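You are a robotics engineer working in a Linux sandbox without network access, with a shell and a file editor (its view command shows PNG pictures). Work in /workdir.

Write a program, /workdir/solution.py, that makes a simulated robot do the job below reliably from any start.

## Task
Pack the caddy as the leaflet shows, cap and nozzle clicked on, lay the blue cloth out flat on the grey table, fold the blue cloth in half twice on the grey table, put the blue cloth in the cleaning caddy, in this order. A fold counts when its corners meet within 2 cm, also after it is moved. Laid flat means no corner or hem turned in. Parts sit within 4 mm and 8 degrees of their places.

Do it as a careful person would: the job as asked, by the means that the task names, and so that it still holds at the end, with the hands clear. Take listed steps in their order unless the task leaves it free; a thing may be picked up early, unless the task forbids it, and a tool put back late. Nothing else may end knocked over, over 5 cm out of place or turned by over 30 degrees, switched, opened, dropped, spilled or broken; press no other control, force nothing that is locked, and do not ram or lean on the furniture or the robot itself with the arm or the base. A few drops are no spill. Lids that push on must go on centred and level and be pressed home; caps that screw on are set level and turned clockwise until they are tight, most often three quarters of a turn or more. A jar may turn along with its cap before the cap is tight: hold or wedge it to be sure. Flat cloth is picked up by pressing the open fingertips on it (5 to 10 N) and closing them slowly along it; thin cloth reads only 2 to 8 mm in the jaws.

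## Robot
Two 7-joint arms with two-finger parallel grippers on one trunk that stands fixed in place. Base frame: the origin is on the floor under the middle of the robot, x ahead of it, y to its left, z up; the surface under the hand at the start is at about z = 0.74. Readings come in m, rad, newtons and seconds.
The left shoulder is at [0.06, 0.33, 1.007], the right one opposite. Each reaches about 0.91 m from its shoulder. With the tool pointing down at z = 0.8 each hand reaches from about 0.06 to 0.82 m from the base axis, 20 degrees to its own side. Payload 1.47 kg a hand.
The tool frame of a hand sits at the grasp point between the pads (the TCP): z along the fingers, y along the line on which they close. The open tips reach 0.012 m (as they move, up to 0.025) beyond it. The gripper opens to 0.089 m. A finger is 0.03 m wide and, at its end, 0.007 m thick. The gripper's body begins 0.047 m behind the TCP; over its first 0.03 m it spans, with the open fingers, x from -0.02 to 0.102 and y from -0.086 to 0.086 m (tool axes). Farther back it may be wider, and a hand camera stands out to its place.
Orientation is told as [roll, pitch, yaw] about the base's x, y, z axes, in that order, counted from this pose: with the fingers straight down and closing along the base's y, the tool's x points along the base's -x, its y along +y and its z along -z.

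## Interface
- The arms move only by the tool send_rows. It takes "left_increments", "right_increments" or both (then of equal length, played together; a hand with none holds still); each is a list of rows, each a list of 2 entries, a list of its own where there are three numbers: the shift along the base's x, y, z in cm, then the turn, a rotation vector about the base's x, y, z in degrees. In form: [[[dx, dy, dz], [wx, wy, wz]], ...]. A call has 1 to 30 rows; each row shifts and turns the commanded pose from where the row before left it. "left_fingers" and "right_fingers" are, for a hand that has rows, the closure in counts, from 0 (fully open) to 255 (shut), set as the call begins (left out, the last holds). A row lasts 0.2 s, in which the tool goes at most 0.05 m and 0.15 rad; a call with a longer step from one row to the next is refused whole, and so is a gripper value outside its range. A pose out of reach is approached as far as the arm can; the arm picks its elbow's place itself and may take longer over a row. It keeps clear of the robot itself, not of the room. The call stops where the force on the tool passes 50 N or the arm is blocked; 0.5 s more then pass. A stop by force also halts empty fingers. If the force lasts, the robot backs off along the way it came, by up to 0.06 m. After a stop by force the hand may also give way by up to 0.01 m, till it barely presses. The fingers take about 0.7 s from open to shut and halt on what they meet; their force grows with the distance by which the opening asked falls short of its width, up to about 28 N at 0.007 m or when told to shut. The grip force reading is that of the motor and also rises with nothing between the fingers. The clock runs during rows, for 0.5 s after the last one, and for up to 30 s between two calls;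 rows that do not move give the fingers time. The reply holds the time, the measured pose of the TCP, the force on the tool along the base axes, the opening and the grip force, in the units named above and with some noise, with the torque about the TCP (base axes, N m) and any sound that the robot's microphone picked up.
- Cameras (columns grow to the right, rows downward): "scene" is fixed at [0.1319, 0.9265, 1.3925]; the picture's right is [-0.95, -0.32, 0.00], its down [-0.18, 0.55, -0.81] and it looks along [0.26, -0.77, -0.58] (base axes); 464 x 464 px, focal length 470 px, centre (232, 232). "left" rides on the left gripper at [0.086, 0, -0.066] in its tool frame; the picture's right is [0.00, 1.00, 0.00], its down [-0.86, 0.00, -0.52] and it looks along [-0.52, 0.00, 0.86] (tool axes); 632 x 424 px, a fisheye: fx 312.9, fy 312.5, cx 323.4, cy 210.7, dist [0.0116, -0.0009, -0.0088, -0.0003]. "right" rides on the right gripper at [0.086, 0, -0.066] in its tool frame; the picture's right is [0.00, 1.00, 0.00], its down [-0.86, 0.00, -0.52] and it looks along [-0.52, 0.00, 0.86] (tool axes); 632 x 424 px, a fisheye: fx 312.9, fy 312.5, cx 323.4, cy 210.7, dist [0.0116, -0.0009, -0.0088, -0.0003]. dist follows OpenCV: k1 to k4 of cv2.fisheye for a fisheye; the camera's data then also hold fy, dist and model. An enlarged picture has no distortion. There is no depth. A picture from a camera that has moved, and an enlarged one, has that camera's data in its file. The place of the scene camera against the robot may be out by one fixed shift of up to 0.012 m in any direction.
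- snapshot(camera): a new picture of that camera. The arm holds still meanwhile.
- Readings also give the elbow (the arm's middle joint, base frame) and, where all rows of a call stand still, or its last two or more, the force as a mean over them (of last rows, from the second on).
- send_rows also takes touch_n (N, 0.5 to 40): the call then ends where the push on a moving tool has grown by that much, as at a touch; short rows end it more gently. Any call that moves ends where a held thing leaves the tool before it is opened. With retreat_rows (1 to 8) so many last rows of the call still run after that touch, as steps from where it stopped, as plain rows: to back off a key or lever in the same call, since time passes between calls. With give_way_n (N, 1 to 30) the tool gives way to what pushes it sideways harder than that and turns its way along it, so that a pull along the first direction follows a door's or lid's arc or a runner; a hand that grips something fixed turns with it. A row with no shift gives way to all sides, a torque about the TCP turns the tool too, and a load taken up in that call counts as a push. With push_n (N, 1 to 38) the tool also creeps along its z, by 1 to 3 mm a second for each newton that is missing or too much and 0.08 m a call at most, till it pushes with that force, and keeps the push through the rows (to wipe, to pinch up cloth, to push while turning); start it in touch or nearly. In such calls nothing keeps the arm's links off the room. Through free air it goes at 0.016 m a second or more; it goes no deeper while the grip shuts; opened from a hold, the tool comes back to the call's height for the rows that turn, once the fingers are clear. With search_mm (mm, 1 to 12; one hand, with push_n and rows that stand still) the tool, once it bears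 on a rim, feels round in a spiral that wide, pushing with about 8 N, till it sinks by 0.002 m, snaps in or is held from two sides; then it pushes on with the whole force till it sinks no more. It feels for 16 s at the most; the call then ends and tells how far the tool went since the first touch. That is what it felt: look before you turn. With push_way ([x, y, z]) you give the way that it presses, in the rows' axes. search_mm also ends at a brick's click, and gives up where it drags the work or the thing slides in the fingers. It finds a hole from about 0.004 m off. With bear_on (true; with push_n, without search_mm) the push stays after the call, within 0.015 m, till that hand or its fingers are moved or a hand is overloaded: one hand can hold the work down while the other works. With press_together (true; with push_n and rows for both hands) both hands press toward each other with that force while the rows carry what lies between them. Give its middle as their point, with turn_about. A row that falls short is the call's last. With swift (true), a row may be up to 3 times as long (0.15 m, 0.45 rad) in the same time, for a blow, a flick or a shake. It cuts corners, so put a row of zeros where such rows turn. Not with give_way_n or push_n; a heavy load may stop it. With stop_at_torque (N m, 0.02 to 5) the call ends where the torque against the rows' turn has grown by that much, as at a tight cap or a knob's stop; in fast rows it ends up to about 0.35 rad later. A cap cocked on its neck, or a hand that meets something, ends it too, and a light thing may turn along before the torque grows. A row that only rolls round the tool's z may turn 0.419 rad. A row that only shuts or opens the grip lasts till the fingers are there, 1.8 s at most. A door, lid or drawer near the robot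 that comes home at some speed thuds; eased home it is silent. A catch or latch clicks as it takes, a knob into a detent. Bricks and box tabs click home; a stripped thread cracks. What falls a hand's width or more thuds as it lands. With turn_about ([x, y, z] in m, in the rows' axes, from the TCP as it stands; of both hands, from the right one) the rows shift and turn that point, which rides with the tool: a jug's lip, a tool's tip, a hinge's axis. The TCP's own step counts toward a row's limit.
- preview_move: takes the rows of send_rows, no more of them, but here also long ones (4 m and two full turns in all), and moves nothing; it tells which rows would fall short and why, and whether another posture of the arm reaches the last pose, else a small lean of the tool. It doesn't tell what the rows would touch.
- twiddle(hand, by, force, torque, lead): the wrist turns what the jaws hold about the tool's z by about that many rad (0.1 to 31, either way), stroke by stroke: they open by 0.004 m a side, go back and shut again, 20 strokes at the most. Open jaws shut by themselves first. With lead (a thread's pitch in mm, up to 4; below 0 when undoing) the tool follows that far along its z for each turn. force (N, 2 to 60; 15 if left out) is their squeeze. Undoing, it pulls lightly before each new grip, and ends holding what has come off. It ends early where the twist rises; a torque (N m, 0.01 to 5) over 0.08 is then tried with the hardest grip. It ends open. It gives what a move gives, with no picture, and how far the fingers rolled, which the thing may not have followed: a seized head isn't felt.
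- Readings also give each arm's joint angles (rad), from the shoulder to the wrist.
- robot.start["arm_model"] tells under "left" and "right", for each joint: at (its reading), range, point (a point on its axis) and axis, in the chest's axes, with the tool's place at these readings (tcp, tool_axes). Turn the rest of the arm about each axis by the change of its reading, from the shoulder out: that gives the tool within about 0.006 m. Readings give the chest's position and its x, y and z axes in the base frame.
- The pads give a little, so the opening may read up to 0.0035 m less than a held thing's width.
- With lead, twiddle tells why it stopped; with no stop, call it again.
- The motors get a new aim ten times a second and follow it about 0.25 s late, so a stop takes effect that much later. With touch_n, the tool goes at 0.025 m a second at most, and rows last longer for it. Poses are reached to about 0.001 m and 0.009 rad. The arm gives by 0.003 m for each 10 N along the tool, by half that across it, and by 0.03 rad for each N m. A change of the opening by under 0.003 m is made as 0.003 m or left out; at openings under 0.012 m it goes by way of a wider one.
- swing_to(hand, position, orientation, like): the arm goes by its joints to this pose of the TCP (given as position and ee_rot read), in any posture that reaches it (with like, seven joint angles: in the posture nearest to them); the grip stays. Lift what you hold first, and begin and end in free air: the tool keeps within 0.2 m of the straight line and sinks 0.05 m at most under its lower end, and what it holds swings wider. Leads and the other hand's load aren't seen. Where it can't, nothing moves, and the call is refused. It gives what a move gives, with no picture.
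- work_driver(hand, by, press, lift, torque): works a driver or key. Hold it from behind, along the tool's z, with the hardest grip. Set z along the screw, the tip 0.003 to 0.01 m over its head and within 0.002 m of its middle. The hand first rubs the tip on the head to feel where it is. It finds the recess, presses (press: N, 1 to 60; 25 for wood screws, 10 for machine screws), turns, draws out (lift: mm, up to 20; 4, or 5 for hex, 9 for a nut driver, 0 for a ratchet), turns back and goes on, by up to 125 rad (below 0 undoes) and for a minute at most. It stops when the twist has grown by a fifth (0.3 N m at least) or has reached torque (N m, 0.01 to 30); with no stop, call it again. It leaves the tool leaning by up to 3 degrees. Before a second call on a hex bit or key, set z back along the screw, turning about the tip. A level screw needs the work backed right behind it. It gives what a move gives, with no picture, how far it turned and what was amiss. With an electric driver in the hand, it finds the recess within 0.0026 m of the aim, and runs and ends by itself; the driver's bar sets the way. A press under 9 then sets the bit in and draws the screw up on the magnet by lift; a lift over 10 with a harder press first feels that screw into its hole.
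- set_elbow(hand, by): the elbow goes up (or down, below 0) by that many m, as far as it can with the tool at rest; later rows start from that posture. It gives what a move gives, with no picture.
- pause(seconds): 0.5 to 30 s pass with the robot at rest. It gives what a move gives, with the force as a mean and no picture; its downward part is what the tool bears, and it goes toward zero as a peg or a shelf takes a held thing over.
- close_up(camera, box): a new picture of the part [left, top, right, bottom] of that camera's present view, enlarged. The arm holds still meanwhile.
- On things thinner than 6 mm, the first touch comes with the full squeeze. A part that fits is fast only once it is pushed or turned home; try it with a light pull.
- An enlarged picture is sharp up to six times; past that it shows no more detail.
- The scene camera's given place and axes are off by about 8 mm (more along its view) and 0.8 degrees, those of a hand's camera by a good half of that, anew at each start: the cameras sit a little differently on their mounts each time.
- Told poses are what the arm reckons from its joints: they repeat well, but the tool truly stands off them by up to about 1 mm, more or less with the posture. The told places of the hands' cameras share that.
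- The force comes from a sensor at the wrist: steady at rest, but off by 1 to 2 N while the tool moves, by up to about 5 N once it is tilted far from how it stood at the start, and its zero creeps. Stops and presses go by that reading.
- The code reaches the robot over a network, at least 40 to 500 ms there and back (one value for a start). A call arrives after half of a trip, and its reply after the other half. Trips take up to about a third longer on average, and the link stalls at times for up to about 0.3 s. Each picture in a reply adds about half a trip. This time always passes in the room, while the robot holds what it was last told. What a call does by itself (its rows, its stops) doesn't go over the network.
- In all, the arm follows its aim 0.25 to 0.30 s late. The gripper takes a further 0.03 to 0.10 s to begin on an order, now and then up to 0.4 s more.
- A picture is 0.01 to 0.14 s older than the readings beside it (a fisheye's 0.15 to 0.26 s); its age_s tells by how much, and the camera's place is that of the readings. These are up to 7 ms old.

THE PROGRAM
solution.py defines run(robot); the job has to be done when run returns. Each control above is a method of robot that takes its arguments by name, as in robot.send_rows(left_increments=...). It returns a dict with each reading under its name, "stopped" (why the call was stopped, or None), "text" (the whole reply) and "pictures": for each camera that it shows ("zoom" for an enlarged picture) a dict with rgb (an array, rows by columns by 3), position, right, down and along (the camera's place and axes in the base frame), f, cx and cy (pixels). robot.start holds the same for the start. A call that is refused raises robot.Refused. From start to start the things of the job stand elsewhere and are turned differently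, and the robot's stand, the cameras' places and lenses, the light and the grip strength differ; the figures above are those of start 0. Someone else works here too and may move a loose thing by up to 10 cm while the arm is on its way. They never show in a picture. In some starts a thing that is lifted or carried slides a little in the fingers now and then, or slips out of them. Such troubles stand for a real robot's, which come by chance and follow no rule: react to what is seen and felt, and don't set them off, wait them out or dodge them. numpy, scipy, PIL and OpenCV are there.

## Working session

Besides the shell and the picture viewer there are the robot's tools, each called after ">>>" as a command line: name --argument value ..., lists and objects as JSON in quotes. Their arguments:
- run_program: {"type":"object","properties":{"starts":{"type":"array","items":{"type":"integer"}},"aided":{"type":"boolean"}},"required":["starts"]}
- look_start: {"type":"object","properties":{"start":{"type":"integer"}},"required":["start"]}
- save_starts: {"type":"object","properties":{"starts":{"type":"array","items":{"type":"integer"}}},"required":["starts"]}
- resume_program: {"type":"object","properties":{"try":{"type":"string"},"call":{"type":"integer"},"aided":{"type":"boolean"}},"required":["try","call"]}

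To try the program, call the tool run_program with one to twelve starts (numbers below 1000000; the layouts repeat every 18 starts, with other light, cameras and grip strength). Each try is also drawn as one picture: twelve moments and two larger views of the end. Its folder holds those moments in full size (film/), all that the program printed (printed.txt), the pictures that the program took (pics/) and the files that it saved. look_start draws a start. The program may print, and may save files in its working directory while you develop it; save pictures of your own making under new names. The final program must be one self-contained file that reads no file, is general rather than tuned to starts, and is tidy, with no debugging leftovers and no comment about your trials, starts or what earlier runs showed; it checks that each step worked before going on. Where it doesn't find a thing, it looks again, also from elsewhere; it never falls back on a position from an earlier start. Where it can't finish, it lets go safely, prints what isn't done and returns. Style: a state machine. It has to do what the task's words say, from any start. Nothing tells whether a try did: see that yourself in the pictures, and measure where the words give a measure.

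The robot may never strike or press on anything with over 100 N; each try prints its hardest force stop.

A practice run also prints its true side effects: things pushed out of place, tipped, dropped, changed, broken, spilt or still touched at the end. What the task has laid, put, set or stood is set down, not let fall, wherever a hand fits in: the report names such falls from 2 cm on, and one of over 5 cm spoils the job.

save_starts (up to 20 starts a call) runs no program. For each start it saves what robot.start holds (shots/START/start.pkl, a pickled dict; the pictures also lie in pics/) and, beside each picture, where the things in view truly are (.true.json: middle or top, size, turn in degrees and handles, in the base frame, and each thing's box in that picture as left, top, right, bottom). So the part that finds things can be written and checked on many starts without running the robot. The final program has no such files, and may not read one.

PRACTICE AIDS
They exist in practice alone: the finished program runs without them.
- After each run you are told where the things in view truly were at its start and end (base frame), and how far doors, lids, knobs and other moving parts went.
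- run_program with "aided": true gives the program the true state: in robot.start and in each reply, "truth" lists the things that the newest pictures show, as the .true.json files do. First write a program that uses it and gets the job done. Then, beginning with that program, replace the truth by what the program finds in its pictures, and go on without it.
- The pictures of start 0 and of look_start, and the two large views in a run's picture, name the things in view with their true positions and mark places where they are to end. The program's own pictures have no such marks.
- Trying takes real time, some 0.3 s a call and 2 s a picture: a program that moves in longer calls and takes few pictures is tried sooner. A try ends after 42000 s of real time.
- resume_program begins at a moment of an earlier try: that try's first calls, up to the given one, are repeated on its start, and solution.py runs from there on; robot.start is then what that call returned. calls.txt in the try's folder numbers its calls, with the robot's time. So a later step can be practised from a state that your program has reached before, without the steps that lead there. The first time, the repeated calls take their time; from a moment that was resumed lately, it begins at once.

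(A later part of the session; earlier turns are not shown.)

>>> run_program --starts '[176,186,183,188,189,182,178,184,181,185,190,191]' --aided true

```text
start 176: the program ran to its end; ended at 659 s after 303 calls; force stops 0; side effects: none; picture: runs/067_start176/film.png
truly, at the start (base frame, m): cleaning caddy middle [0.457, -0.304, 0.755], turned 121.0 degrees; screen spray middle [0.438, 0.257, 0.758], turned 174.0 degrees; keyboard brush middle [0.421, 0.372, 0.802], turned -98.0 degrees; air blower middle [0.562, 0.317, 0.805], turned -147.0 degrees; spray cap middle [0.478, 0.438, 0.754], turned 126.0 degrees; blower nozzle middle [0.553, 0.422, 0.746], turned 152.0 degrees; blue cloth middle [0.391, 0.142, 0.757], its own corners [[0.431, 0.231, 0.741], [0.338, 0.173, 0.741], [0.301, 0.052, 0.741], [0.519, 0.174, 0.744]], 29% lying open; grey table top [0.595, 0.015, 0.74], turned 90.0 degrees; cleaning caddy top [0.488, -0.285, 0.745], turned 121.0 degrees; parts board middle [0.421, 0.372, 0.753], turned -98.0 degrees
truly, at the end (base frame, m): cleaning caddy middle [0.457, -0.305, 0.755], turned 120.0 degrees; screen spray middle [0.398, -0.439, 0.798], turned 157.0 degrees; keyboard brush middle [0.355, -0.364, 0.802], turned -146.0 degrees; air blower middle [0.313, -0.291, 0.792], turned 157.0 degrees; spray cap middle [0.398, -0.439, 0.843], turned 129.0 degrees; blower nozzle middle [0.313, -0.293, 0.853], turned -60.0 degrees; blue cloth middle [0.503, -0.279, 0.749], its own corners [[0.613, -0.329, 0.747], [0.605, -0.331, 0.752], [0.606, -0.324, 0.762], [0.612, -0.326, 0.746]], 27% lying open; grey table top [0.595, 0.015, 0.74], turned 90.0 degrees; cleaning caddy top [0.488, -0.287, 0.745], turned 120.0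 degrees; blue plug middle [0.482, -0.779, 0.746], turned 0.0 degrees; parts board middle [0.421, 0.373, 0.753], turned -98.0 degrees; blue plug middle [0.534, -0.787, 0.746], turned 0.0 degrees
truly, parts that move: cardboard file first side turns from 90 (shut) to 0 (open) degrees: -0 at the start, -0 to -0 on the way, -0 at the end; cardboard file second side turns from 90 (shut) to 0 (open) degrees: -0 at the start, -0 to -0 on the way, -0 at the end
5 packed 5 done t=659 open 0.27 top 22 SPREAD xy 8 3d 17 [[4, -2, 1], [-4, -4, 6],

start 186: the program ran to its end; ended at 605 s after 284 calls; force stops 0; side effects: none; picture: runs/067_start186/film.png
truly, at the start (base frame, m): cleaning caddy middle [0.459, -0.435, 0.755], turned -161.0 degrees; screen spray middle [0.577, 0.344, 0.811], turned 51.0 degrees; keyboard brush middle [0.483, 0.288, 0.802], turned -76.0 degrees; air blower middle [0.633, 0.223, 0.766], turned -168.0 degrees; spray cap middle [0.352, 0.328, 0.754], turned -169.0 degrees; blower nozzle middle [0.532, 0.311, 0.764], turned 124.0 degrees; blue cloth middle [0.413, -0.066, 0.761], its own corners [[0.434, 0.034, 0.741], [0.351, -0.059, 0.741], [0.374, -0.185, 0.741], [0.496, -0.016, 0.741]], 25% lying open; grey table top [0.595, -0.085, 0.74], turned 90.0 degrees; cleaning caddy top [0.447, -0.401, 0.745], turned -161.0 degrees; parts board middle [0.483, 0.288, 0.753], turned -76.0 degrees
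truly, at the end (base frame, m): cleaning caddy middle [0.459, -0.436, 0.755], turned -161.0 degrees; screen spray middle [0.579, -0.52, 0.798], turned -42.0 degrees; keyboard brush middle [0.497, -0.548, 0.802], turned -122.0 degrees; air blower middle [0.417, -0.576, 0.792], turned -6.0 degrees; spray cap middle [0.579, -0.52, 0.843], turned 88.0 degrees; blower nozzle middle [0.417, -0.576, 0.853], turned 21.0 degrees; blue cloth middle [0.454, -0.397, 0.755], its own corners [[0.348, -0.33, 0.758], [0.34, -0.342, 0.754], [0.342, -0.344, 0.755], [0.395, -0.385, 0.746]], 26% lying open; grey table top [0.595, -0.085, 0.74], turned 90.0 degrees; cleaning caddy top [0.447, -0.402, 0.745], turned -161.0 degrees; blue plug middle [0.482, -0.879, 0.746], turned 0.0 degrees
truly, parts that move: cardboard file low inner wall turns from 90 (shut) to 0 (open) degrees: -0 at the start, -0 to -0 on the way, -0 at the end
5 packed 5 done t=605 open 0.26 top 38 SPREAD xy 72 3d 73 [[-8, 20, 12], [-16, 8,

start 183: the program ran to its end; ended at 540 s after 224 calls; force stops 0; side effects: none; picture: runs/067_start183/film.png
truly, at the start (base frame, m): cleaning caddy middle [0.467, -0.447, 0.755], turned 127.0 degrees; screen spray middle [0.473, 0.212, 0.811], turned 85.0 degrees; keyboard brush middle [0.42, 0.249, 0.802], turned -102.0 degrees; air blower middle [0.56, 0.236, 0.805], turned -67.0 degrees; spray cap middle [0.302, 0.248, 0.773], turned 34.0 degrees; blower nozzle middle [0.343, 0.19, 0.746], turned -178.0 degrees; blue cloth middle [0.359, -0.024, 0.76], its own corners [[0.404, 0.068, 0.741], [0.307, 0.009, 0.741], [0.276, -0.135, 0.741], [0.471, -0.032, 0.741]], 25% lying open; grey table top [0.595, -0.085, 0.74], turned 90.0 degrees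; cleaning caddy top [0.496, -0.425, 0.745], turned 127.0 degrees; parts board middle [0.42, 0.249, 0.753], turned -102.0 degrees; teal t-shirt middle [0.813, -0.486, 0.776], its own corners (two of the hem, then the upper outer ends) [[0.734, -0.49, 0.745], [0.806, -0.482, 0.745], [0.862, -0.584, 0.745], [0.758, -0.409, 0.745]], the middle of its top edge [0.897, -0.509, 0.749], 20% lying open
truly, at the end (base frame, m): cleaning caddy middle [0.47, -0.446, 0.755], turned 125.0 degrees; screen spray middle [0.423, -0.584, 0.798], turned -5.0 degrees; keyboard brush middle [0.374, -0.514, 0.802], turned 169.0 degrees; air blower middle [0.325, -0.444, 0.792], turned 173.0 degrees; spray cap middle [0.423, -0.584, 0.843], turned -66.0 degrees; blower nozzle middle [0.325, -0.444, 0.853], turned 0.0 degrees; blue cloth middle [0.511, -0.422, 0.749], its own corners [[0.625, -0.456, 0.749], [0.629, -0.451, 0.757], [0.625, -0.45, 0.761], [0.622, -0.452, 0.746]], 26% lying open; grey table top [0.595, -0.085, 0.74], turned 90.0 degrees; cleaning caddy top [0.5, -0.425, 0.745], turned 125.0 degrees; blue plug middle [0.482, -0.88, 0.746], turned 0.0 degrees
truly, parts that move: light switch rocker turns from -7 (shut) to 7 (open) degrees: 7 at the start, 7 to 7 on the way, 7 at the end
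5 packed 5 done t=540 open 0.26 top 23 SPREAD xy 7 3d 15 [[0, -4, 3], [4, 1, 11],

start 188: the program ran to its end; ended at 609 s after 255 calls; force stops 0; side effects: none; picture: runs/067_start188/film.png
truly, at the start (base frame, m): cleaning caddy middle [0.445, -0.357, 0.755], turned -143.0 degrees; screen spray middle [0.314, 0.271, 0.811], turned -145.0 degrees; keyboard brush middle [0.392, 0.246, 0.802], turned -106.0 degrees; air blower middle [0.61, 0.161, 0.766], turned 86.0 degrees; spray cap middle [0.421, 0.339, 0.755], turned -103.0 degrees; blower nozzle middle [0.265, 0.3, 0.764], turned 166.0 degrees; blue cloth middle [0.444, -0.012, 0.759], its own corners [[0.477, 0.078, 0.741], [0.372, 0.005, 0.741], [0.369, -0.109, 0.741], [0.568, 0.027, 0.746]], 28% lying open; grey table top [0.595, -0.085, 0.74], turned 90.0 degrees; cleaning caddy top [0.423, -0.328, 0.745], turned -143.0 degrees; parts board middle [0.392, 0.246, 0.753], turned -106.0 degrees
truly, at the end (base frame, m): cleaning caddy middle [0.448, -0.352, 0.755], turned -143.0 degrees; screen spray middle [0.587, -0.395, 0.798], turned 141.0 degrees; keyboard brush middle [0.519, -0.446, 0.802], turned 114.0 degrees; air blower middle [0.452, -0.497, 0.792], turned 3.0 degrees; spray cap middle [0.587, -0.395, 0.843], turned -88.0 degrees; blower nozzle middle [0.263, 0.309, 0.764], turned 179.0 degrees; blue cloth middle [0.398, -0.314, 0.749], its own corners [[0.282, -0.297, 0.748], [0.278, -0.306, 0.753], [0.28, -0.306, 0.754], [0.282, -0.298, 0.746]], 27% lying open; grey table top [0.595, -0.085, 0.74], turned 90.0 degrees; cleaning caddy top [0.427, -0.323, 0.745], turned -143.0 degrees; blue plug middle [0.482, -0.879, 0.746], turned 0.0 degrees
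truly, parts that move: cardboard file low outer wall turns from 90 (shut) to 0 (open) degrees: 0 at the start, 0 to 0 on the way, 0 at the end; cardboard file low wall top turns from 90 (shut) to 0 (open) degrees: -0 at the start, -0 to -0 on the way, -0 at the end; cardboard file low inner wall turns from 90 (shut) to 0 (open) degrees: -0 at the start, -0 to -0 on the way, -0 at the end
RIGID LIMIT nozzle
4 packed 5 done t=609 open 0.27 top 21 SPREAD xy 9 3d 11 [[1, 5, 2], [-3, -4, 7],

start 189: the program ran to its end; ended at 471 s after 201 calls; force stops 0; side effects: none; picture: runs/067_start189/film.png
truly, at the start (base frame, m): cleaning caddy middle [0.485, -0.422, 0.755], turned 75.0 degrees; screen spray middle [0.331, 0.294, 0.811], turned 116.0 degrees; keyboard brush middle [0.457, 0.334, 0.802], turned -73.0 degrees; air blower middle [0.541, 0.243, 0.766], turned 60.0 degrees; spray cap middle [0.413, 0.25, 0.754], turned -163.0 degrees; blower nozzle middle [0.553, 0.427, 0.754], turned 178.0 degrees; blue cloth middle [0.418, 0.067, 0.762], its own corners [[0.452, 0.169, 0.741], [0.358, 0.083, 0.741], [0.358, -0.044, 0.741], [0.514, 0.126, 0.742]], 25% lying open; grey table top [0.595, -0.035, 0.74], turned 90.0 degrees; cleaning caddy top [0.52, -0.432, 0.745], turned 75.0 degrees; parts board middle [0.457, 0.334, 0.753], turned -73.0 degrees
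truly, at the end (base frame, m): cleaning caddy middle [0.485, -0.422, 0.755], turned 75.0 degrees; screen spray middle [0.35, -0.476, 0.798], turned 25.0 degrees; keyboard brush middle [0.371, -0.392, 0.802], turned -88.0 degrees; air blower middle [0.393, -0.31, 0.792], turned 54.0 degrees; spray cap middle [0.35, -0.476, 0.843], turned -79.0 degrees; blower nozzle middle [0.393, -0.31, 0.853], turned 167.0 degrees; blue cloth middle [0.531, -0.442, 0.749], its own corners [[0.635, -0.378, 0.749], [0.632, -0.387, 0.753], [0.63, -0.385, 0.76], [0.634, -0.378, 0.746]], 27% lying open; grey table top [0.595, -0.035, 0.74], turned 90.0 degrees; cleaning caddy top [0.52, -0.432, 0.745], turned 75.0 degrees; blue plug middle [0.482, -0.829, 0.746], turned 0.0 degrees; blue plug middle [0.534, -0.837, 0.746], turned 0.0 degrees
5 packed 5 done t=470 open 0.27 top 24 SPREAD xy 9 3d 16 [[2, 4, 3], [-1, -5, 7],

start 182: the program ran to its end; ended at 530 s after 273 calls; force stops 0; side effects: none; picture: runs/067_start182/film.png
truly, at the start (base frame, m): cleaning caddy middle [0.472, -0.366, 0.755], turned 159.0 degrees; screen spray middle [0.449, 0.275, 0.811], turned -51.0 degrees; keyboard brush middle [0.394, 0.294, 0.802], turned -82.0 degrees; air blower middle [0.515, 0.429, 0.766], turned -172.0 degrees; spray cap middle [0.215, 0.195, 0.755], turned 109.0 degrees; blower nozzle middle [0.335, 0.322, 0.764], turned 75.0 degrees; blue cloth middle [0.444, -0.023, 0.762], its own corners [[0.472, 0.076, 0.741], [0.383, -0.019, 0.741], [0.402, -0.145, 0.741], [0.524, 0.034, 0.741]], 24% lying open; grey table top [0.595, -0.085, 0.74], turned 90.0 degrees; cleaning caddy top [0.485, -0.333, 0.745], turned 159.0 degrees; parts board middle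 [0.394, 0.294, 0.753], turned -82.0 degrees
truly, at the end (base frame, m): cleaning caddy middle [0.472, -0.367, 0.755], turned 159.0 degrees; screen spray middle [0.51, -0.507, 0.798], turned -111.0 degrees; keyboard brush middle [0.43, -0.477, 0.802], turned -157.0 degrees; air blower middle [0.35, -0.447, 0.792], turned 10.0 degrees; spray cap middle [0.51, -0.507, 0.843], turned -108.0 degrees; blower nozzle middle [0.35, -0.446, 0.853], turned 92.0 degrees; blue cloth middle [0.498, -0.328, 0.749], its own corners [[0.608, -0.283, 0.748], [0.609, -0.291, 0.757], [0.606, -0.293, 0.76], [0.609, -0.282, 0.746]], 27% lying open; grey table top [0.595, -0.085, 0.74], turned 90.0 degrees; cleaning caddy top [0.485, -0.333, 0.745], turned 159.0 degrees; blue plug middle [0.482, -0.879, 0.746], turned 0.0 degrees
truly, parts that move: light switch rocker turns from -7 (shut) to 7 (open) degrees: 7 at the start, 7 to 7 on the way, 7 at the end
5 packed 5 done t=530 open 0.27 top 24 SPREAD xy 11 3d 18 [[0, 4, 2], [1, -4, 11],

start 178: the program ran to its end; ended at 510 s after 236 calls; force stops 0; side effects: none; picture: runs/067_start178/film.png
truly, at the start (base frame, m): cleaning caddy middle [0.447, -0.447, 0.755], turned 39.0 degrees; screen spray middle [0.449, 0.298, 0.811], turned -95.0 degrees; keyboard brush middle [0.387, 0.304, 0.802], turned -95.0 degrees; air blower middle [0.243, 0.428, 0.766], turned -8.0 degrees; spray cap middle [0.255, 0.278, 0.773], turned 152.0 degrees; blower nozzle middle [0.344, 0.345, 0.764], turned 89.0 degrees; blue cloth middle [0.454, -0.088, 0.761], its own corners [[0.472, 0.016, 0.741], [0.422, -0.083, 0.741], [0.406, -0.22, 0.741], [0.557, -0.029, 0.742]], 27% lying open; grey table top [0.595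, -0.085, 0.74], turned 90.0 degrees; cleaning caddy top [0.469, -0.475, 0.745], turned 39.0 degrees; parts board middle [0.387, 0.304, 0.753], turned -95.0 degrees; caddy leaflet middle [0.842, -0.104, 0.873], turned -94.0 degrees
truly, at the end (base frame, m): cleaning caddy middle [0.447, -0.447, 0.755], turned 39.0 degrees; screen spray middle [0.306, -0.408, 0.798], turned -66.0 degrees; keyboard brush middle [0.373, -0.356, 0.802], turned -127.0 degrees; air blower middle [0.44, -0.303, 0.792], turned 131.0 degrees; spray cap middle [0.306, -0.408, 0.843], turned 77.0 degrees; blower nozzle middle [0.44, -0.303, 0.853], turned 14.0 degrees; blue cloth middle [0.485, -0.469, 0.748], its own corners [[0.599, -0.498, 0.751], [0.6, -0.491, 0.756], [0.598, -0.485, 0.757], [0.599, -0.497, 0.746]], 26% lying open; grey table top [0.595, -0.085, 0.74], turned 90.0 degrees; cleaning caddy top [0.469, -0.476, 0.745], turned 39.0 degrees; blue plug middle [0.482, -0.879, 0.746], turned 0.0 degrees
5 packed 5 done t=510 open 0.26 top 21 SPREAD xy 13 3d 16 [[0, -5, 5], [1, 2, 10],

start 184: the program ran to its end; ended at 526 s after 253 calls; force stops 0; side effects: none; picture: runs/067_start184/film.png
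truly, at the start (base frame, m): cleaning caddy middle [0.434, -0.289, 0.755], turned 151.0 degrees; screen spray middle [0.458, 0.396, 0.811], turned -94.0 degrees; keyboard brush middle [0.397, 0.4, 0.802], turned -94.0 degrees; air blower middle [0.52, 0.287, 0.766], turned 3.0 degrees; spray cap middle [0.224, 0.464, 0.754], turned -156.0 degrees; blower nozzle middle [0.409, 0.352, 0.746], turned -78.0 degrees; blue cloth middle [0.41, 0.029, 0.763], its own corners [[0.447, 0.132, 0.741], [0.374, 0.061, 0.741], [0.345, -0.113, 0.741], [0.52, 0.069, 0.742]], 26% lying open; grey table top [0.595, 0.015, 0.74], turned 90.0 degrees; cleaning caddy top [0.452, -0.257, 0.745], turned 151.0 degrees; parts board middle [0.397, 0.4, 0.753], turned -94.0 degrees
truly, at the end (base frame, m): cleaning caddy middle [0.437, -0.286, 0.755], turned 151.0 degrees; screen spray middle [0.454, -0.431, 0.798], turned 155.0 degrees; keyboard brush middle [0.379, -0.388, 0.802], turned -115.0 degrees; air blower middle [0.306, -0.347, 0.792], turned 33.0 degrees; spray cap middle [0.454, -0.431, 0.843], turned -146.0 degrees; blower nozzle middle [0.306, -0.347, 0.853], turned 105.0 degrees; blue cloth middle [0.463, -0.247, 0.749], its own corners [[0.58, -0.226, 0.749], [0.579, -0.224, 0.752], [0.574, -0.222, 0.763], [0.578, -0.225, 0.746]], 27% lying open; grey table top [0.595, 0.015, 0.74], turned 90.0 degrees; cleaning caddy top [0.455, -0.254, 0.745], turned 151.0 degrees; parts board middle [0.399, 0.422, 0.753], turned -96.0 degrees; blue plug middle [0.482, -0.78, 0.746], turned 0.0 degrees; blue plug middle [0.534, -0.788, 0.746], turned 0.0 degrees
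truly, parts that move: cardboard file low wall top turns from 90 (shut) to 0 (open) degrees: -0 at the start, -0 to -0 on the way, -0 at the end
5 packed 5 done t=526 open 0.27 top 23 SPREAD xy 7 3d 17 [[2, -2, 3], [1, 0, 6], [

start 181: the program ran to its end; ended at 568 s after 244 calls; force stops 0; side effects: none; picture: runs/067_start181/film.png
truly, at the start (base frame, m): cleaning caddy middle [0.453, -0.323, 0.755], turned -135.0 degrees; screen spray middle [0.612, 0.462, 0.759], turned 4.0 degrees; keyboard brush middle [0.486, 0.341, 0.802], turned -87.0 degrees; air blower middle [0.639, 0.314, 0.805], turned 128.0 degrees; spray cap middle [0.362, 0.298, 0.773], turned -163.0 degrees; blower nozzle middle [0.346, 0.393, 0.746], turned 98.0 degrees; blue cloth middle [0.441, 0.025, 0.761], its own corners [[0.445, 0.136, 0.741], [0.406, 0.023, 0.741], [0.403, -0.119, 0.741], [0.537, 0.071, 0.742]], 24% lying open; grey table top [0.595, 0.015, 0.74], turned 90.0 degrees; cleaning caddy top [0.427, -0.297, 0.745], turned -135.0 degrees; parts board middle [0.486, 0.341, 0.753], turned -87.0 degrees
truly, at the end (base frame, m): cleaning caddy middle [0.453, -0.323, 0.755], turned -135.0 degrees; screen spray middle [0.596, -0.347, 0.798], turned 101.0 degrees; keyboard brush middle [0.537, -0.406, 0.802], turned -102.0 degrees; air blower middle [0.476, -0.466, 0.792], turned -6.0 degrees; spray cap middle [0.596, -0.347, 0.843], turned 132.0 degrees; blower nozzle middle [0.476, -0.466, 0.853], turned 62.0 degrees; blue cloth middle [0.42, -0.291, 0.749], its own corners [[0.299, -0.29, 0.748], [0.302, -0.303, 0.756], [0.304, -0.306, 0.757], [0.303, -0.294, 0.746]], 27% lying open; grey table top [0.595, 0.015, 0.74], turned 90.0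 degrees; cleaning caddy top [0.428, -0.297, 0.745], turned -135.0 degrees; blue plug middle [0.482, -0.779, 0.746], turned 0.0 degrees; blue plug middle [0.534, -0.787, 0.746], turned 0.0 degrees
truly, parts that move: cardboard file low inner wall turns from 90 (shut) to 0 (open) degrees: -0 at the start, -0 to -0 on the way, -0 at the end
5 packed 5 done t=568 open 0.27 top 28 SPREAD xy 16 3d 19 [[-3, 8, 2], [0, -5, 10]

start 185: the program ran to its end; ended at 437 s after 188 calls; force stops 0; side effects: none; picture: runs/067_start185/film.png
truly, at the start (base frame, m): cleaning caddy middle [0.417, -0.348, 0.755], turned 25.0 degrees; screen spray middle [0.561, 0.254, 0.758], turned -175.0 degrees; keyboard brush middle [0.393, 0.349, 0.802], turned -86.0 degrees; air blower middle [0.533, 0.464, 0.766], turned -2.0 degrees; spray cap middle [0.336, 0.379, 0.773], turned 66.0 degrees; blower nozzle middle [0.205, 0.307, 0.746], turned -29.0 degrees; blue cloth middle [0.45, 0.09, 0.759], its own corners [[0.491, 0.197, 0.741], [0.421, 0.1, 0.741], [0.368, -0.042, 0.741], [0.555, 0.11, 0.742]], 26% lying open; grey table top [0.595, 0.015, 0.74], turned 90.0 degrees; cleaning caddy top [0.432, -0.381, 0.745], turned 25.0 degrees; parts board middle [0.393, 0.349, 0.753], turned -86.0 degrees
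truly, at the end (base frame, m): cleaning caddy middle [0.418, -0.347, 0.755], turned 24.0 degrees; screen spray middle [0.292, -0.275, 0.798], turned 104.0 degrees; keyboard brush middle [0.369, -0.241, 0.802], turned -130.0 degrees; air blower middle [0.447, -0.205, 0.792], turned 121.0 degrees; spray cap middle [0.292, -0.275, 0.843], turned 34.0 degrees; blower nozzle middle [0.447, -0.205, 0.853], turned -164.0 degrees; blue cloth middle [0.442, -0.382, 0.749], its own corners [[0.551, -0.433, 0.748], [0.554, -0.417, 0.755], [0.554, -0.412, 0.757], [0.548, -0.426, 0.746]], 27% lying open; grey table top [0.595, 0.015, 0.74], turned 90.0 degrees; cleaning caddy top [0.432, -0.38, 0.745], turned 24.0 degrees; blue plug middle [0.482, -0.779, 0.746], turned 0.0 degrees; blue plug middle [0.534, -0.787, 0.746], turned 0.0 degrees; parts board middle [0.393, 0.349, 0.753], turned -86.0 degrees
truly, parts that move: cardboard file first side turns from 90 (shut) to 0 (open) degrees: -0 at the start, -0 to -0 on the way, -0 at the end; cardboard file second side turns from 90 (shut) to 0 (open) degrees: -0 at the start, -0 to -0 on the way, -0 at the end; cardboard file first side low ear turns from 90 (shut) to 0 (open) degrees: 0 at the start, 0 to 0 on the way, 0 at the end; cardboard file low wall top turns from 90 (shut) to 0 (open) degrees: -0 at the start, -0 to -0 on the way, -0 at the end; cardboard file low inner wall turns from 90 (shut) to 0 (open) degrees: -0 at the start, -0 to -0 on the way, -0 at the end; cardboard file low outer wall turns from 90 (shut) to 0 (open) degrees: 0 at the start, 0 to 0 on the way, 0 at the end; cardboard file second side low ear turns from 90 (shut) to 0 (open) degrees: 0 at the start, 0 to 0 on the way, 0 at the end
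5 packed 5 done t=437 open 0.27 top 29 SPREAD xy 21 3d 23 [[-1, -11, 2], [2, 5, 9]

start 190: the program ran to its end; ended at 693 s after 283 calls; force stops 0; side effects: none; picture: runs/067_start190/film.png
truly, at the start (base frame, m): cleaning caddy middle [0.448, -0.497, 0.755], turned 4.0 degrees; screen spray middle [0.3, 0.389, 0.758], turned -108.0 degrees; keyboard brush middle [0.518, 0.302, 0.802], turned -108.0 degrees; air blower middle [0.626, 0.145, 0.766], turned 155.0 degrees; spray cap middle [0.469, 0.416, 0.755], turned 111.0 degrees; blower nozzle middle [0.536, 0.235, 0.746], turned 39.0 degrees; blue cloth middle [0.441, 0.042, 0.761], its own corners [[0.474, 0.15, 0.741], [0.4, 0.071, 0.741], [0.377, -0.086, 0.741], [0.559, 0.046, 0.745]], 24% lying open; grey table top [0.595, -0.085, 0.74], turned 90.0 degrees; cleaning caddy top [0.45, -0.533, 0.745], turned 4.0 degrees; parts board middle [0.518, 0.302, 0.753], turned -108.0 degrees
truly, at the end (base frame, m): cleaning caddy middle [0.443, -0.498, 0.755], turned 3.0 degrees; screen spray middle [0.352, -0.384, 0.798], turned 67.0 degrees; keyboard brush middle [0.436, -0.38, 0.802], turned -161.0 degrees; air blower middle [0.521, -0.374, 0.792], turned 119.0 degrees; spray cap middle [0.352, -0.384, 0.843], turned -125.0 degrees; blower nozzle middle [0.521, -0.374, 0.853], turned 73.0 degrees; blue cloth middle [0.452, -0.549, 0.751], its own corners [[0.545, -0.623, 0.748], [0.532, -0.625, 0.753], [0.529, -0.628, 0.753], [0.544, -0.616, 0.746]], 25% lying open; grey table top [0.595, -0.085, 0.74], turned 90.0 degrees; cleaning caddy top [0.445, -0.534, 0.745], turned 3.0 degrees; blue plug middle [0.482, -0.879, 0.746], turned 0.0 degrees
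5 packed 5 done t=692 open 0.25 top 28 SPREAD xy 19 3d 20 [[8, 0, 2], [-5, -2, 7],

start 191: the program ran to its end; ended at 608 s after 247 calls; force stops 0; side effects: none; picture: runs/067_start191/film.png
truly, at the start (base frame, m): cleaning caddy middle [0.45, -0.466, 0.755], turned -26.0 degrees; screen spray middle [0.576, 0.209, 0.758], turned 9.0 degrees; keyboard brush middle [0.425, 0.297, 0.802], turned -81.0 degrees; air blower middle [0.523, 0.431, 0.766], turned 2.0 degrees; spray cap middle [0.256, 0.221, 0.754], turned -57.0 degrees; blower nozzle middle [0.334, 0.277, 0.764], turned 93.0 degrees; blue cloth middle [0.369, -0.01, 0.761], its own corners [[0.395, 0.085, 0.741], [0.307, 0.003, 0.741], [0.332, -0.136, 0.741], [0.456, 0.043, 0.741]], 25% lying open; grey table top [0.595, -0.085, 0.74], turned 90.0 degrees; cleaning caddy top [0.434, -0.498, 0.745], turned -26.0 degrees; parts board middle [0.425, 0.297, 0.753], turned -81.0 degrees
truly, at the end (base frame, m): cleaning caddy middle [0.45, -0.461, 0.755], turned -26.0 degrees; screen spray middle [0.426, -0.317, 0.798], turned 45.0 degrees; keyboard brush middle [0.503, -0.354, 0.802], turned -110.0 degrees; air blower middle [0.578, -0.392, 0.792], turned -57.0 degrees; spray cap middle [0.426, -0.317, 0.843], turned -155.0 degrees; blower nozzle middle [0.592, 0.076, 0.746], turned -99.0 degrees; blue cloth middle [0.434, -0.506, 0.749], its own corners [[0.476, -0.617, 0.748], [0.475, -0.615, 0.758], [0.475, -0.613, 0.761], [0.477, -0.615, 0.746]], 26% lying open; grey table top [0.595, -0.085, 0.74], turned 90.0 degrees; cleaning caddy top [0.435, -0.493, 0.745], turned -26.0 degrees; blue plug middle [0.482, -0.879, 0.746], turned 0.0 degrees; parts board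 middle [0.424, 0.335, 0.753], turned -90.0 degrees
RIGID LIMIT nozzle
4 packed 5 done t=608 open 0.26 top 21 SPREAD xy 4 3d 15 [[0, -2, 2], [-1, 0, 12],
```

```bash
cd /workdir && python3 t/cs.py 067 | cut -c1-260 | head -60; wc -l src/*.py; ls runs | tail -15
```

```text
067_176 . T TR . T L229 . T L240 . T L279 . T L326 sk4S F1[2 0 -1|13 -11 -12] g8.1/7.3 F2(14,20) END(8,17)
067_178 . D . T L327 sk6 F1[2 1 -1|2 -5 -2] g6.8/9.7 F2(8,15) END(13,16)
067_181 . D . D . T L320 sk6 F1[6 -1 -1|4 -3 -2] g7.2/7.2 F2(7,12) END(16,19)
067_182 . T L261 . T L321 sk3 F1[1 -1 -1|0 -5 -2] g7.2/7.6 F2(8,13) END(11,18)
067_183 . T L248 . T L320 sk2 F1[5 0 -1|1 -1 -2] g7.2/8.4 F2(8,15) END(7,15)
067_184 . T . T L330 sk7 F1[3 1 -1|10 -6 -14] g7.7/9.1 F2(6,16) END(7,17)
067_185 . T L317 sk11 F1[5 6 0|3 -4 -1] g7.9/6.4 F2(16,19) END(21,23)
067_186 . T L235 . T L320 sk9 F1[7 4 0|4 -4 -2] g7.6/7.6 F2(10,16) END(72,73)
067_188 . . T L319 sk6 F1[4 1 -1|-1 -1 -2] F1[4 1 -1|-2 -3 -1] g7.6/6.8 F2(5,12) END(9,11)
067_189 . T L320 sk13 F1[4 1 -1|5 -6 -2] g7.4/5.9 F2(11,16) END(9,16)
067_190 . T L318 sk7 F1[6 -8 -5|9 -2 -1] F1[6 -6 -2|4 -3 -2] g7.6/5.3 F2(16,22) END(19,20)
067_191 . . T L249 sk13 F1[5 5 0|4 -5 -2] g8.0/8.0 F2(7,13) END(4,15)
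   284 src/a_base.py
   255 src/b_sight.py
   461 src/c_parts.py
    14 src/camx.py
   144 src/d_room.py
    40 src/dev.py
    51 src/dev2.py
   183 src/e_plan.py
   440 src/f_cloth.py
   604 src/g_pack.py
   540 src/h_fold.py
    11 src/i_run.py
    57 src/xlib.py
  3084 total
066_start169
066_start170
066_start171
067_start176
067_start178
067_start181
067_start182
067_start183
067_start184
067_start185
067_start186
067_start188
067_start189
067_start190
067_start191
```

```bash
cd /workdir && cut -c1-200 runs/067_start188/log.txt | head -120
```

```text
#0 t=0.0 real=0 LOOK_ROUND  | l [0.4452 0.127  1.0173] gap 88.7
      calib left [ 0.5 -2.4  1.8] [-0.39  0.4  -0.22] [127.5321 126.5867 101.6139]
      calib right [ 3.6  6.4 -3.2] [-0.21 -0.06 -0.02] [151.895  145.6239 119.6366]
      slab tan True [ 0.446  -0.3568  0.769 ] 217 1.00
      slab wood True [0.3935 0.2468 0.758 ] 74 0.95
      parts nozzle s0.34 [0.3526 0.3039 0.7629] t0.0 ERR[87.6  3.9 -1.1] T100 | brush s0.48 [0.3935 0.2468 0.802 ] t0.0 ERR[1.5 0.8 0. ] T0 | spray s0.42 [0.3148 0.269  0.8115] t0.0 ERR[ 0.8 -2.   0.5
      parts nozzle s0.62 [0.3837 0.2237 0.7809] t0.0 ERR[118.7 -76.3  16.9] T100 | brush s0.48 [0.3935 0.2468 0.802 ] t0.0 ERR[1.5 0.8 0. ] T0 | spray s0.52 [0.3126 0.2697 0.8115] t0.0 ERR[-1.4 -1.3  
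#16 t=22.2 real=63 NEXT_PART  | l [0.3799 0.3302 1.0595] gap 88.7
#16 t=22.2 real=63 REACH_FOR_PART spray | l [0.3799 0.3302 1.0595] gap 88.7
      plan right g0/66 0.32: az120 ln0 c0.00 o56 > az44 ln0 c0.00 o56 FINAL
      see spray s0.59 [0.3154 0.2716 0.8115] t0.1 ERR[1.4 0.6 0.5] T0
      plan right g0/66 0.16: az119 ln0 c0.00 o56 > az44 ln0 c0.00 o56 FINAL
#19 t=41.6 real=85 GRASP_PART spray | r [0.3128 0.2698 0.9031] gap 88.7
#22 t=48.0 real=92 CARRY_PART spray | r [0.3154 0.271  0.8376] gap 35.6
#23 t=54.8 real=104 AIM_PART spray | r [ 0.5849 -0.3994  0.9341] gap 35.6
      held nominal spray s1.00 [ 0.5853 -0.399   0.908 ] t0.2 ERR[ 0.3 -0.   0. ] T1 | fit spray s0.78 [ 0.5856 -0.3988  0.9075] t0.2 ERR[ 0.6  0.2 -0.5] T1 d_tool [0.3 0.  0.5] dang 0.1
      seat True caddy s0.99 hole ERR[0.9 0.1 0. ]
#24 t=54.8 real=105 SEAT_PART spray | r [ 0.5849 -0.3994  0.9341] gap 35.6
      down -0.5 F [0.1 0.4 0.7]
#28 t=63.3 real=119 CHECK_SEAT spray | r [ 0.5845 -0.4     0.9004] gap 56.3
      seated True spray s0.75 [ 0.5843 -0.4004  0.7986] t0.0 ERR[ 0.3 -1.4  0.6] T0 off [-0.2  0.   0.1]
#30 t=64.7 real=122 NOTE_PACKED spray | r [ 0.5843 -0.4     0.9001] gap 88.4
#30 t=64.7 real=122 NEXT_PART spray | r [ 0.5843 -0.4     0.9001] gap 88.4
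#30 t=64.7 real=122 FIND_PART brush | r [ 0.5843 -0.4     0.9001] gap 88.4
      slab wood True [0.3935 0.2467 0.758 ] 74 0.96
      parts brush s0.48 [0.3935 0.2467 0.802 ] t0.0 ERR[1.5 0.7 0. ] T0 | blower s0.87 [0.6114 0.1634 0.766 ] t82.6 ERR[ 1.4  2.4 -0. ] T83 | cap s0.84 [0.4213 0.3402 0.755 ] t180.0 ERR[0.3 1.2 0. ] T
#32 t=68.4 real=131 REACH_FOR_PART brush | r [ 0.5844 -0.4001  0.9001] gap 88.4
      plan left g72/60 3.45: az240 ln72 c0.77 o36 > az209 ln-15 c0.06 o36 @0.29,0.06
      change_posture left [0.4347 0.3179 1.0208] [-0.419  0.358  0.002  1.749  0.705  2.1   -2.513]
      see brush s0.82 [0.3928 0.2465 0.802 ] t0.0 ERR[0.8 0.5 0. ] T0
      plan left g72/60 3.19: az239 ln71 c0.77 o36 > az209 ln-15 c0.06 o36 @0.29,0.06
#36 t=81.8 real=147 GRASP_PART brush | l [0.4345 0.3176 0.8308] gap 88.7
#39 t=88.4 real=153 CARRY_PART brush | l [0.404  0.2643 0.8114] gap 17.3
#40 t=95.2 real=165 SET_PART_DOWN brush | l [0.2818 0.0563 0.8159] gap 17.3
   #42 send_rows STOP stopped in row 5 (left hand): the force on the tool changed by as much as was asked; the commanded pose now li
      down 0.2 F [-0.8 -0.1  0.8]
#44 t=102.6 real=174 REACH_FOR_PART brush | l [0.2665 0.0476 0.8451] gap 36.0
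      plan right g88/60 1.22: az209 ln0 c0.00 o36 > az89 ln88 c0.74 o36 FINAL
      see brush s0.80 [0.289  0.0626 0.7504] t88.0 ERR[ 1.  -0.4 -0.6] T88
      plan right g88/60 1.03: az209 ln0 c0.00 o36 > az89 ln88 c0.74 o36 FINAL
#48 t=118.5 real=191 GRASP_PART brush | r [0.2856 0.0592 0.8324] gap 88.4
#51 t=124.9 real=196 CARRY_PART brush | r [0.287  0.0602 0.7679] gap 17.3
      seat True caddy s1.00 hole ERR[ 1.3 -0.2  0. ]
#54 t=135.6 real=212 AIM_PART brush | r [ 0.5178 -0.5336  0.8521] gap 17.3
      held nominal brush s1.00 [ 0.5178 -0.5162  0.8485] t0.2 ERR[-0.2  0.8  0.5] T0 | fit brush s0.46 [ 0.5178 -0.5164  0.8484] t0.2 ERR[-0.2  0.6  0.4] T0 d_tool [-0.1 -0.  -0.2] dang 0.1
#55 t=135.6 real=213 SEAT_PART brush | r [ 0.5178 -0.5336  0.8521] gap 17.3
   #57 send_rows STOP stopped in row 5 (right hand): the force on the tool changed by as much as was asked; the commanded pose now l
      down 23.5 F [-0.1 -0.7 -0.3]
   #58 send_rows TEXT the right tool went since the first touch: [0.0017, 0.0058, -0.0001]
      press 8 {'search_mm': 5} z 0.8057 F [-3.9 -0.7  8.2] gap 17.3 False [0.519, -0.446, 0.802]
#60 t=162.3 real=269 CHECK_SEAT brush | r [ 0.5203 -0.5279  0.8152] gap 36.0
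      seated True brush s0.84 [ 0.5198 -0.4494  0.8014] t0.2 ERR[ 0.8 -3.4 -0.6] T0 off [ 0.8 -1.5 -0.6]
#62 t=163.7 real=271 NOTE_PACKED brush | r [ 0.5201 -0.5279  0.8148] gap 88.7
#62 t=163.7 real=271 NEXT_PART brush | r [ 0.5201 -0.5279  0.8148] gap 88.7
#62 t=163.7 real=271 FIND_PART blower | r [ 0.5201 -0.5279  0.8148] gap 88.7
      slab wood True [0.3937 0.2463 0.758 ] 74 1.00
      parts blower s0.89 [0.6128 0.1626 0.766 ] t82.6 ERR[ 2.8  1.6 -0. ] T83 | cap s0.73 [0.4205 0.3405 0.755 ] t180.0 ERR[-0.5  1.5  0. ] T180 | nozzle s0.50 [0.2596 0.2911 0.7539] t72.0 ERR[ -5.4  
#64 t=168.8 real=277 REACH_FOR_PART blower | r [ 0.5201 -0.5282  0.8148] gap 88.7
      plan left g65/50 1.36: az344 ln-17 c0.07 o70 > az255 ln65 c0.29 o70 @0.60,-0.17
      see blower s0.84 [0.6103 0.161  0.7659] t82.6 ERR[ 0.3  0.  -0.1] T83
      plan left g65/50 1.26: az343 ln-17 c0.06 o70 > az255 ln65 c0.29 o70 @0.60,-0.17
#67 t=180.8 real=291 GRASP_PART blower | l [0.6365 0.157  0.8354] gap 88.7
#70 t=188.0 real=296 CARRY_PART blower | l [0.6159 0.1589 0.775 ] gap 41.9
#71 t=194.3 real=306 SET_PART_DOWN blower | l [ 0.5991 -0.1641  0.8378] gap 41.9
   #73 send_rows STOP stopped in row 5 (left hand): the force on the tool changed by as much as was asked; the commanded pose now li
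      down 3.3 F [ 0.7  0.5 -0.6]
#75 t=201.7 real=316 REACH_FOR_PART blower | l [ 0.6145 -0.108   0.8355] gap 70.7
      plan right g0/50 0.28: az14 ln0 c0.00 o70 > az240 ln0 c0.00 o70 FINAL
      see blower s0.90 [ 0.5989 -0.1736  0.7875] t0.1 ERR[ 0.9 -0.6  0.5] T0
      plan right g0/50 0.16: az285 ln0 c0.00 o70 > az240 ln0 c0.00 o70 FINAL
#78 t=213.8 real=329 REACH_FOR_PART blower | r [ 0.597  -0.1729  0.8692] gap 88.7
      plan right g0/50 0.16: az285 ln0 c0.00 o70 > az240 ln0 c0.00 o70 FINAL
      see blower s0.94 [ 0.5983 -0.1729  0.7875] t0.1 ERR[0.3 0.1 0.5] T0
      plan right g0/50 0.10: az284 ln0 c0.00 o70 > az240 ln0 c0.00 o70 FINAL
#80 t=218.5 real=335 GRASP_PART blower | r [ 0.5981 -0.1732  0.8666] gap 88.7
#83 t=224.4 real=341 CARRY_PART blower | r [ 0.5984 -0.1727  0.8023] gap 42.8
#84 t=228.6 real=348 AIM_PART blower | r [ 0.4506 -0.4982  0.9149] gap 42.8
      held nominal blower s1.00 [ 0.4506 -0.4982  0.9001] t0.2 ERR[-0.4 -0.2 -0.9] T0 | fit blower s0.14 [ 0.4508 -0.4978  0.8998] t0.4 ERR[-0.2  0.2 -1.2] T0 d_tool [-0.5  0.   0.4] dang 0.2
      seat True caddy s0.90 hole ERR[-0.2  0.4  0. ]
#85 t=228.6 real=349 SEAT_PART blower | r [ 0.4506 -0.4982  0.9149] gap 42.8
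      down -0.5 F [-0.3  0.2  0.8]
#89 t=237.2 real=363 CHECK_SEAT blower | r [ 0.4524 -0.4974  0.8821] gap 70.0
      seated True blower s0.97 [ 0.4518 -0.4965  0.7921] t0.2 ERR[0.8 0.5 0.1] T0 off [ 0.9  0.  -0.4]
#91 t=238.3 real=365 NOTE_PACKED blower | r [ 0.4524 -0.4973  0.882 ] gap 88.7
#91 t=238.3 real=365 NEXT_PART blower | r [ 0.4524 -0.4973  0.882 ] gap 88.7
#91 t=238.3 real=365 FIND_PART cap | r [ 0.4524 -0.4973  0.882 ] gap 88.7
      slab wood True [0.3937 0.2466 0.758 ] 74 1.00
      parts cap s0.84 [0.4219 0.34   0.755 ] t180.0 ERR[0.9 1.  0. ] T180 | nozzle s0.40 [0.2667 0.2982 0.7639] t100.0 ERR[ 1.7 -1.8 -0.1] T100
#93 t=242.2 real=371 REACH_FOR_PART cap | r [ 0.4524 -0.4973  0.882 ] gap 88.7
      plan left g-110/14 2.65: az255 ln70 c1.02 o47 > az89 ln-20 c0.07 o47 @0.62,0.11
      see cap s0.75 [0.4206 0.3392 0.755 ] t180.0 ERR[-0.4  0.2  0. ] T180
      plan left g-110/14 2.46: az254 ln70 c1.03 o47 > az89 ln-20 c0.07 o47 @0.62,0.11
#96 t=254.4 real=383 GRASP_PART cap | l [0.4426 0.4147 0.7878] gap 88.7
#99 t=261.0 real=390 CARRY_PART cap | l [0.4254 0.3554 0.7655] gap 28.1
#101 t=269.6 real=404 SET_PART_DOWN cap | l [0.6253 0.1259 0.8149] gap 28.1
   #103 send_rows STOP stopped in row 5 (left hand): the force on the tool changed by as much as was asked; the commanded pose now li
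      down -0.0 F [-0.5  0.2  0.1]
#105 t=277.0 real=414 REACH_FOR_PART cap | l [0.6235 0.1485 0.8416] gap 48.1
      plan right g75/19 0.76: az269 ln-15 c0.05 o47 > az270 ln75 c0.26 o47 FINAL
      see cap s0.79 [0.6286 0.1165 0.7539] t90.0 ERR[ 0.6  1.5 -0.1] T90
      plan right g75/19 0.49: az269 ln-15 c0.05 o47 > az270 ln75 c0.26 o47 FINAL
#108 t=289.2 real=428 GRASP_PART cap | r [0.6241 0.0895 0.833 ] gap 88.7
#111 t=294.6 real=433 CARRY_PART cap | r [0.6286 0.1075 0.7712] gap 27.5
      seat True caddy s0.95 base spray s1.00 [ 0.5877 -0.3941  0.7986] t0.0 ERR[0.7 0.9 0.6] T0
#114 t=302.3 real=449 AIM_PART cap | r [ 0.5881 -0.3132  0.9123] gap 27.5
      held nominal cap s1.00 [ 0.5882 -0.3305  0.9033] t0.2 ERR[ 0.2 -2.5 -3.7] T1 | fit cap s0.70 [ 0.5886 -0.328   0.9036] t0.1 ERR[ 0.6  0.  -3.4] T1 d_tool [-0.4 -0.4 -2.5] dang 0.3
#115 t=302.3 real=450 SEAT_PART cap | r [ 0.5881 -0.3132  0.9123] gap 27.5
   #117 send_rows STOP stopped in row 12 (right hand): the force on the tool changed by as much as was asked; the commanded pose now 
      down -1.5 F [-0.2 -1.   0.6]
#118 t=310.1 real=466 FIND_SEAT cap | r [ 0.5872 -0.3787  0.8986] gap 27.5
      slab tan True [ 0.4498 -0.3514  0.769 ] 217 0.98
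#120 t=316.3 real=479 REPLAN_CARRY cap | r [ 0.3199 -0.3511  1.1002] gap 27.5
#120 t=316.3 real=480 CARRY_PART cap | r [ 0.3199 -0.3511  1.1002] gap 27.5
      seat True caddy s0.88 base spray s1.00 [ 0.5871 -0.3939  0.7986] t0.0 ERR[ 0.1  1.1 -0.4] T0
#123 t=325.3 real=498 AIM_PART cap | r [ 0.5668 -0.3185  0.9121] gap 27.2
      held nominal cap s1.00 [ 0.5705 -0.3328  0.9034] t0.4 ERR[ 0.5 -2.8 -3.6] T3 | fit cap s0.68 [ 0.5697 -0.3278  0.9073] t0.4 ERR[-0.3  2.2  0.3] T3 d_tool [ 2.6 -0.5 -5.9] dang 0.1
#124 t=325.3 real=499 SEAT_PART cap | r [ 0.5668 -0.3185  0.9121] gap 27.2
   #126 send_rows STOP stopped in row 11 (right hand): the force on the tool changed by as much as was asked; the commanded pose now 
      down 1.4 F [-0.6 -1.3  1. ]
   #127 send_rows TEXT heard: snap
```

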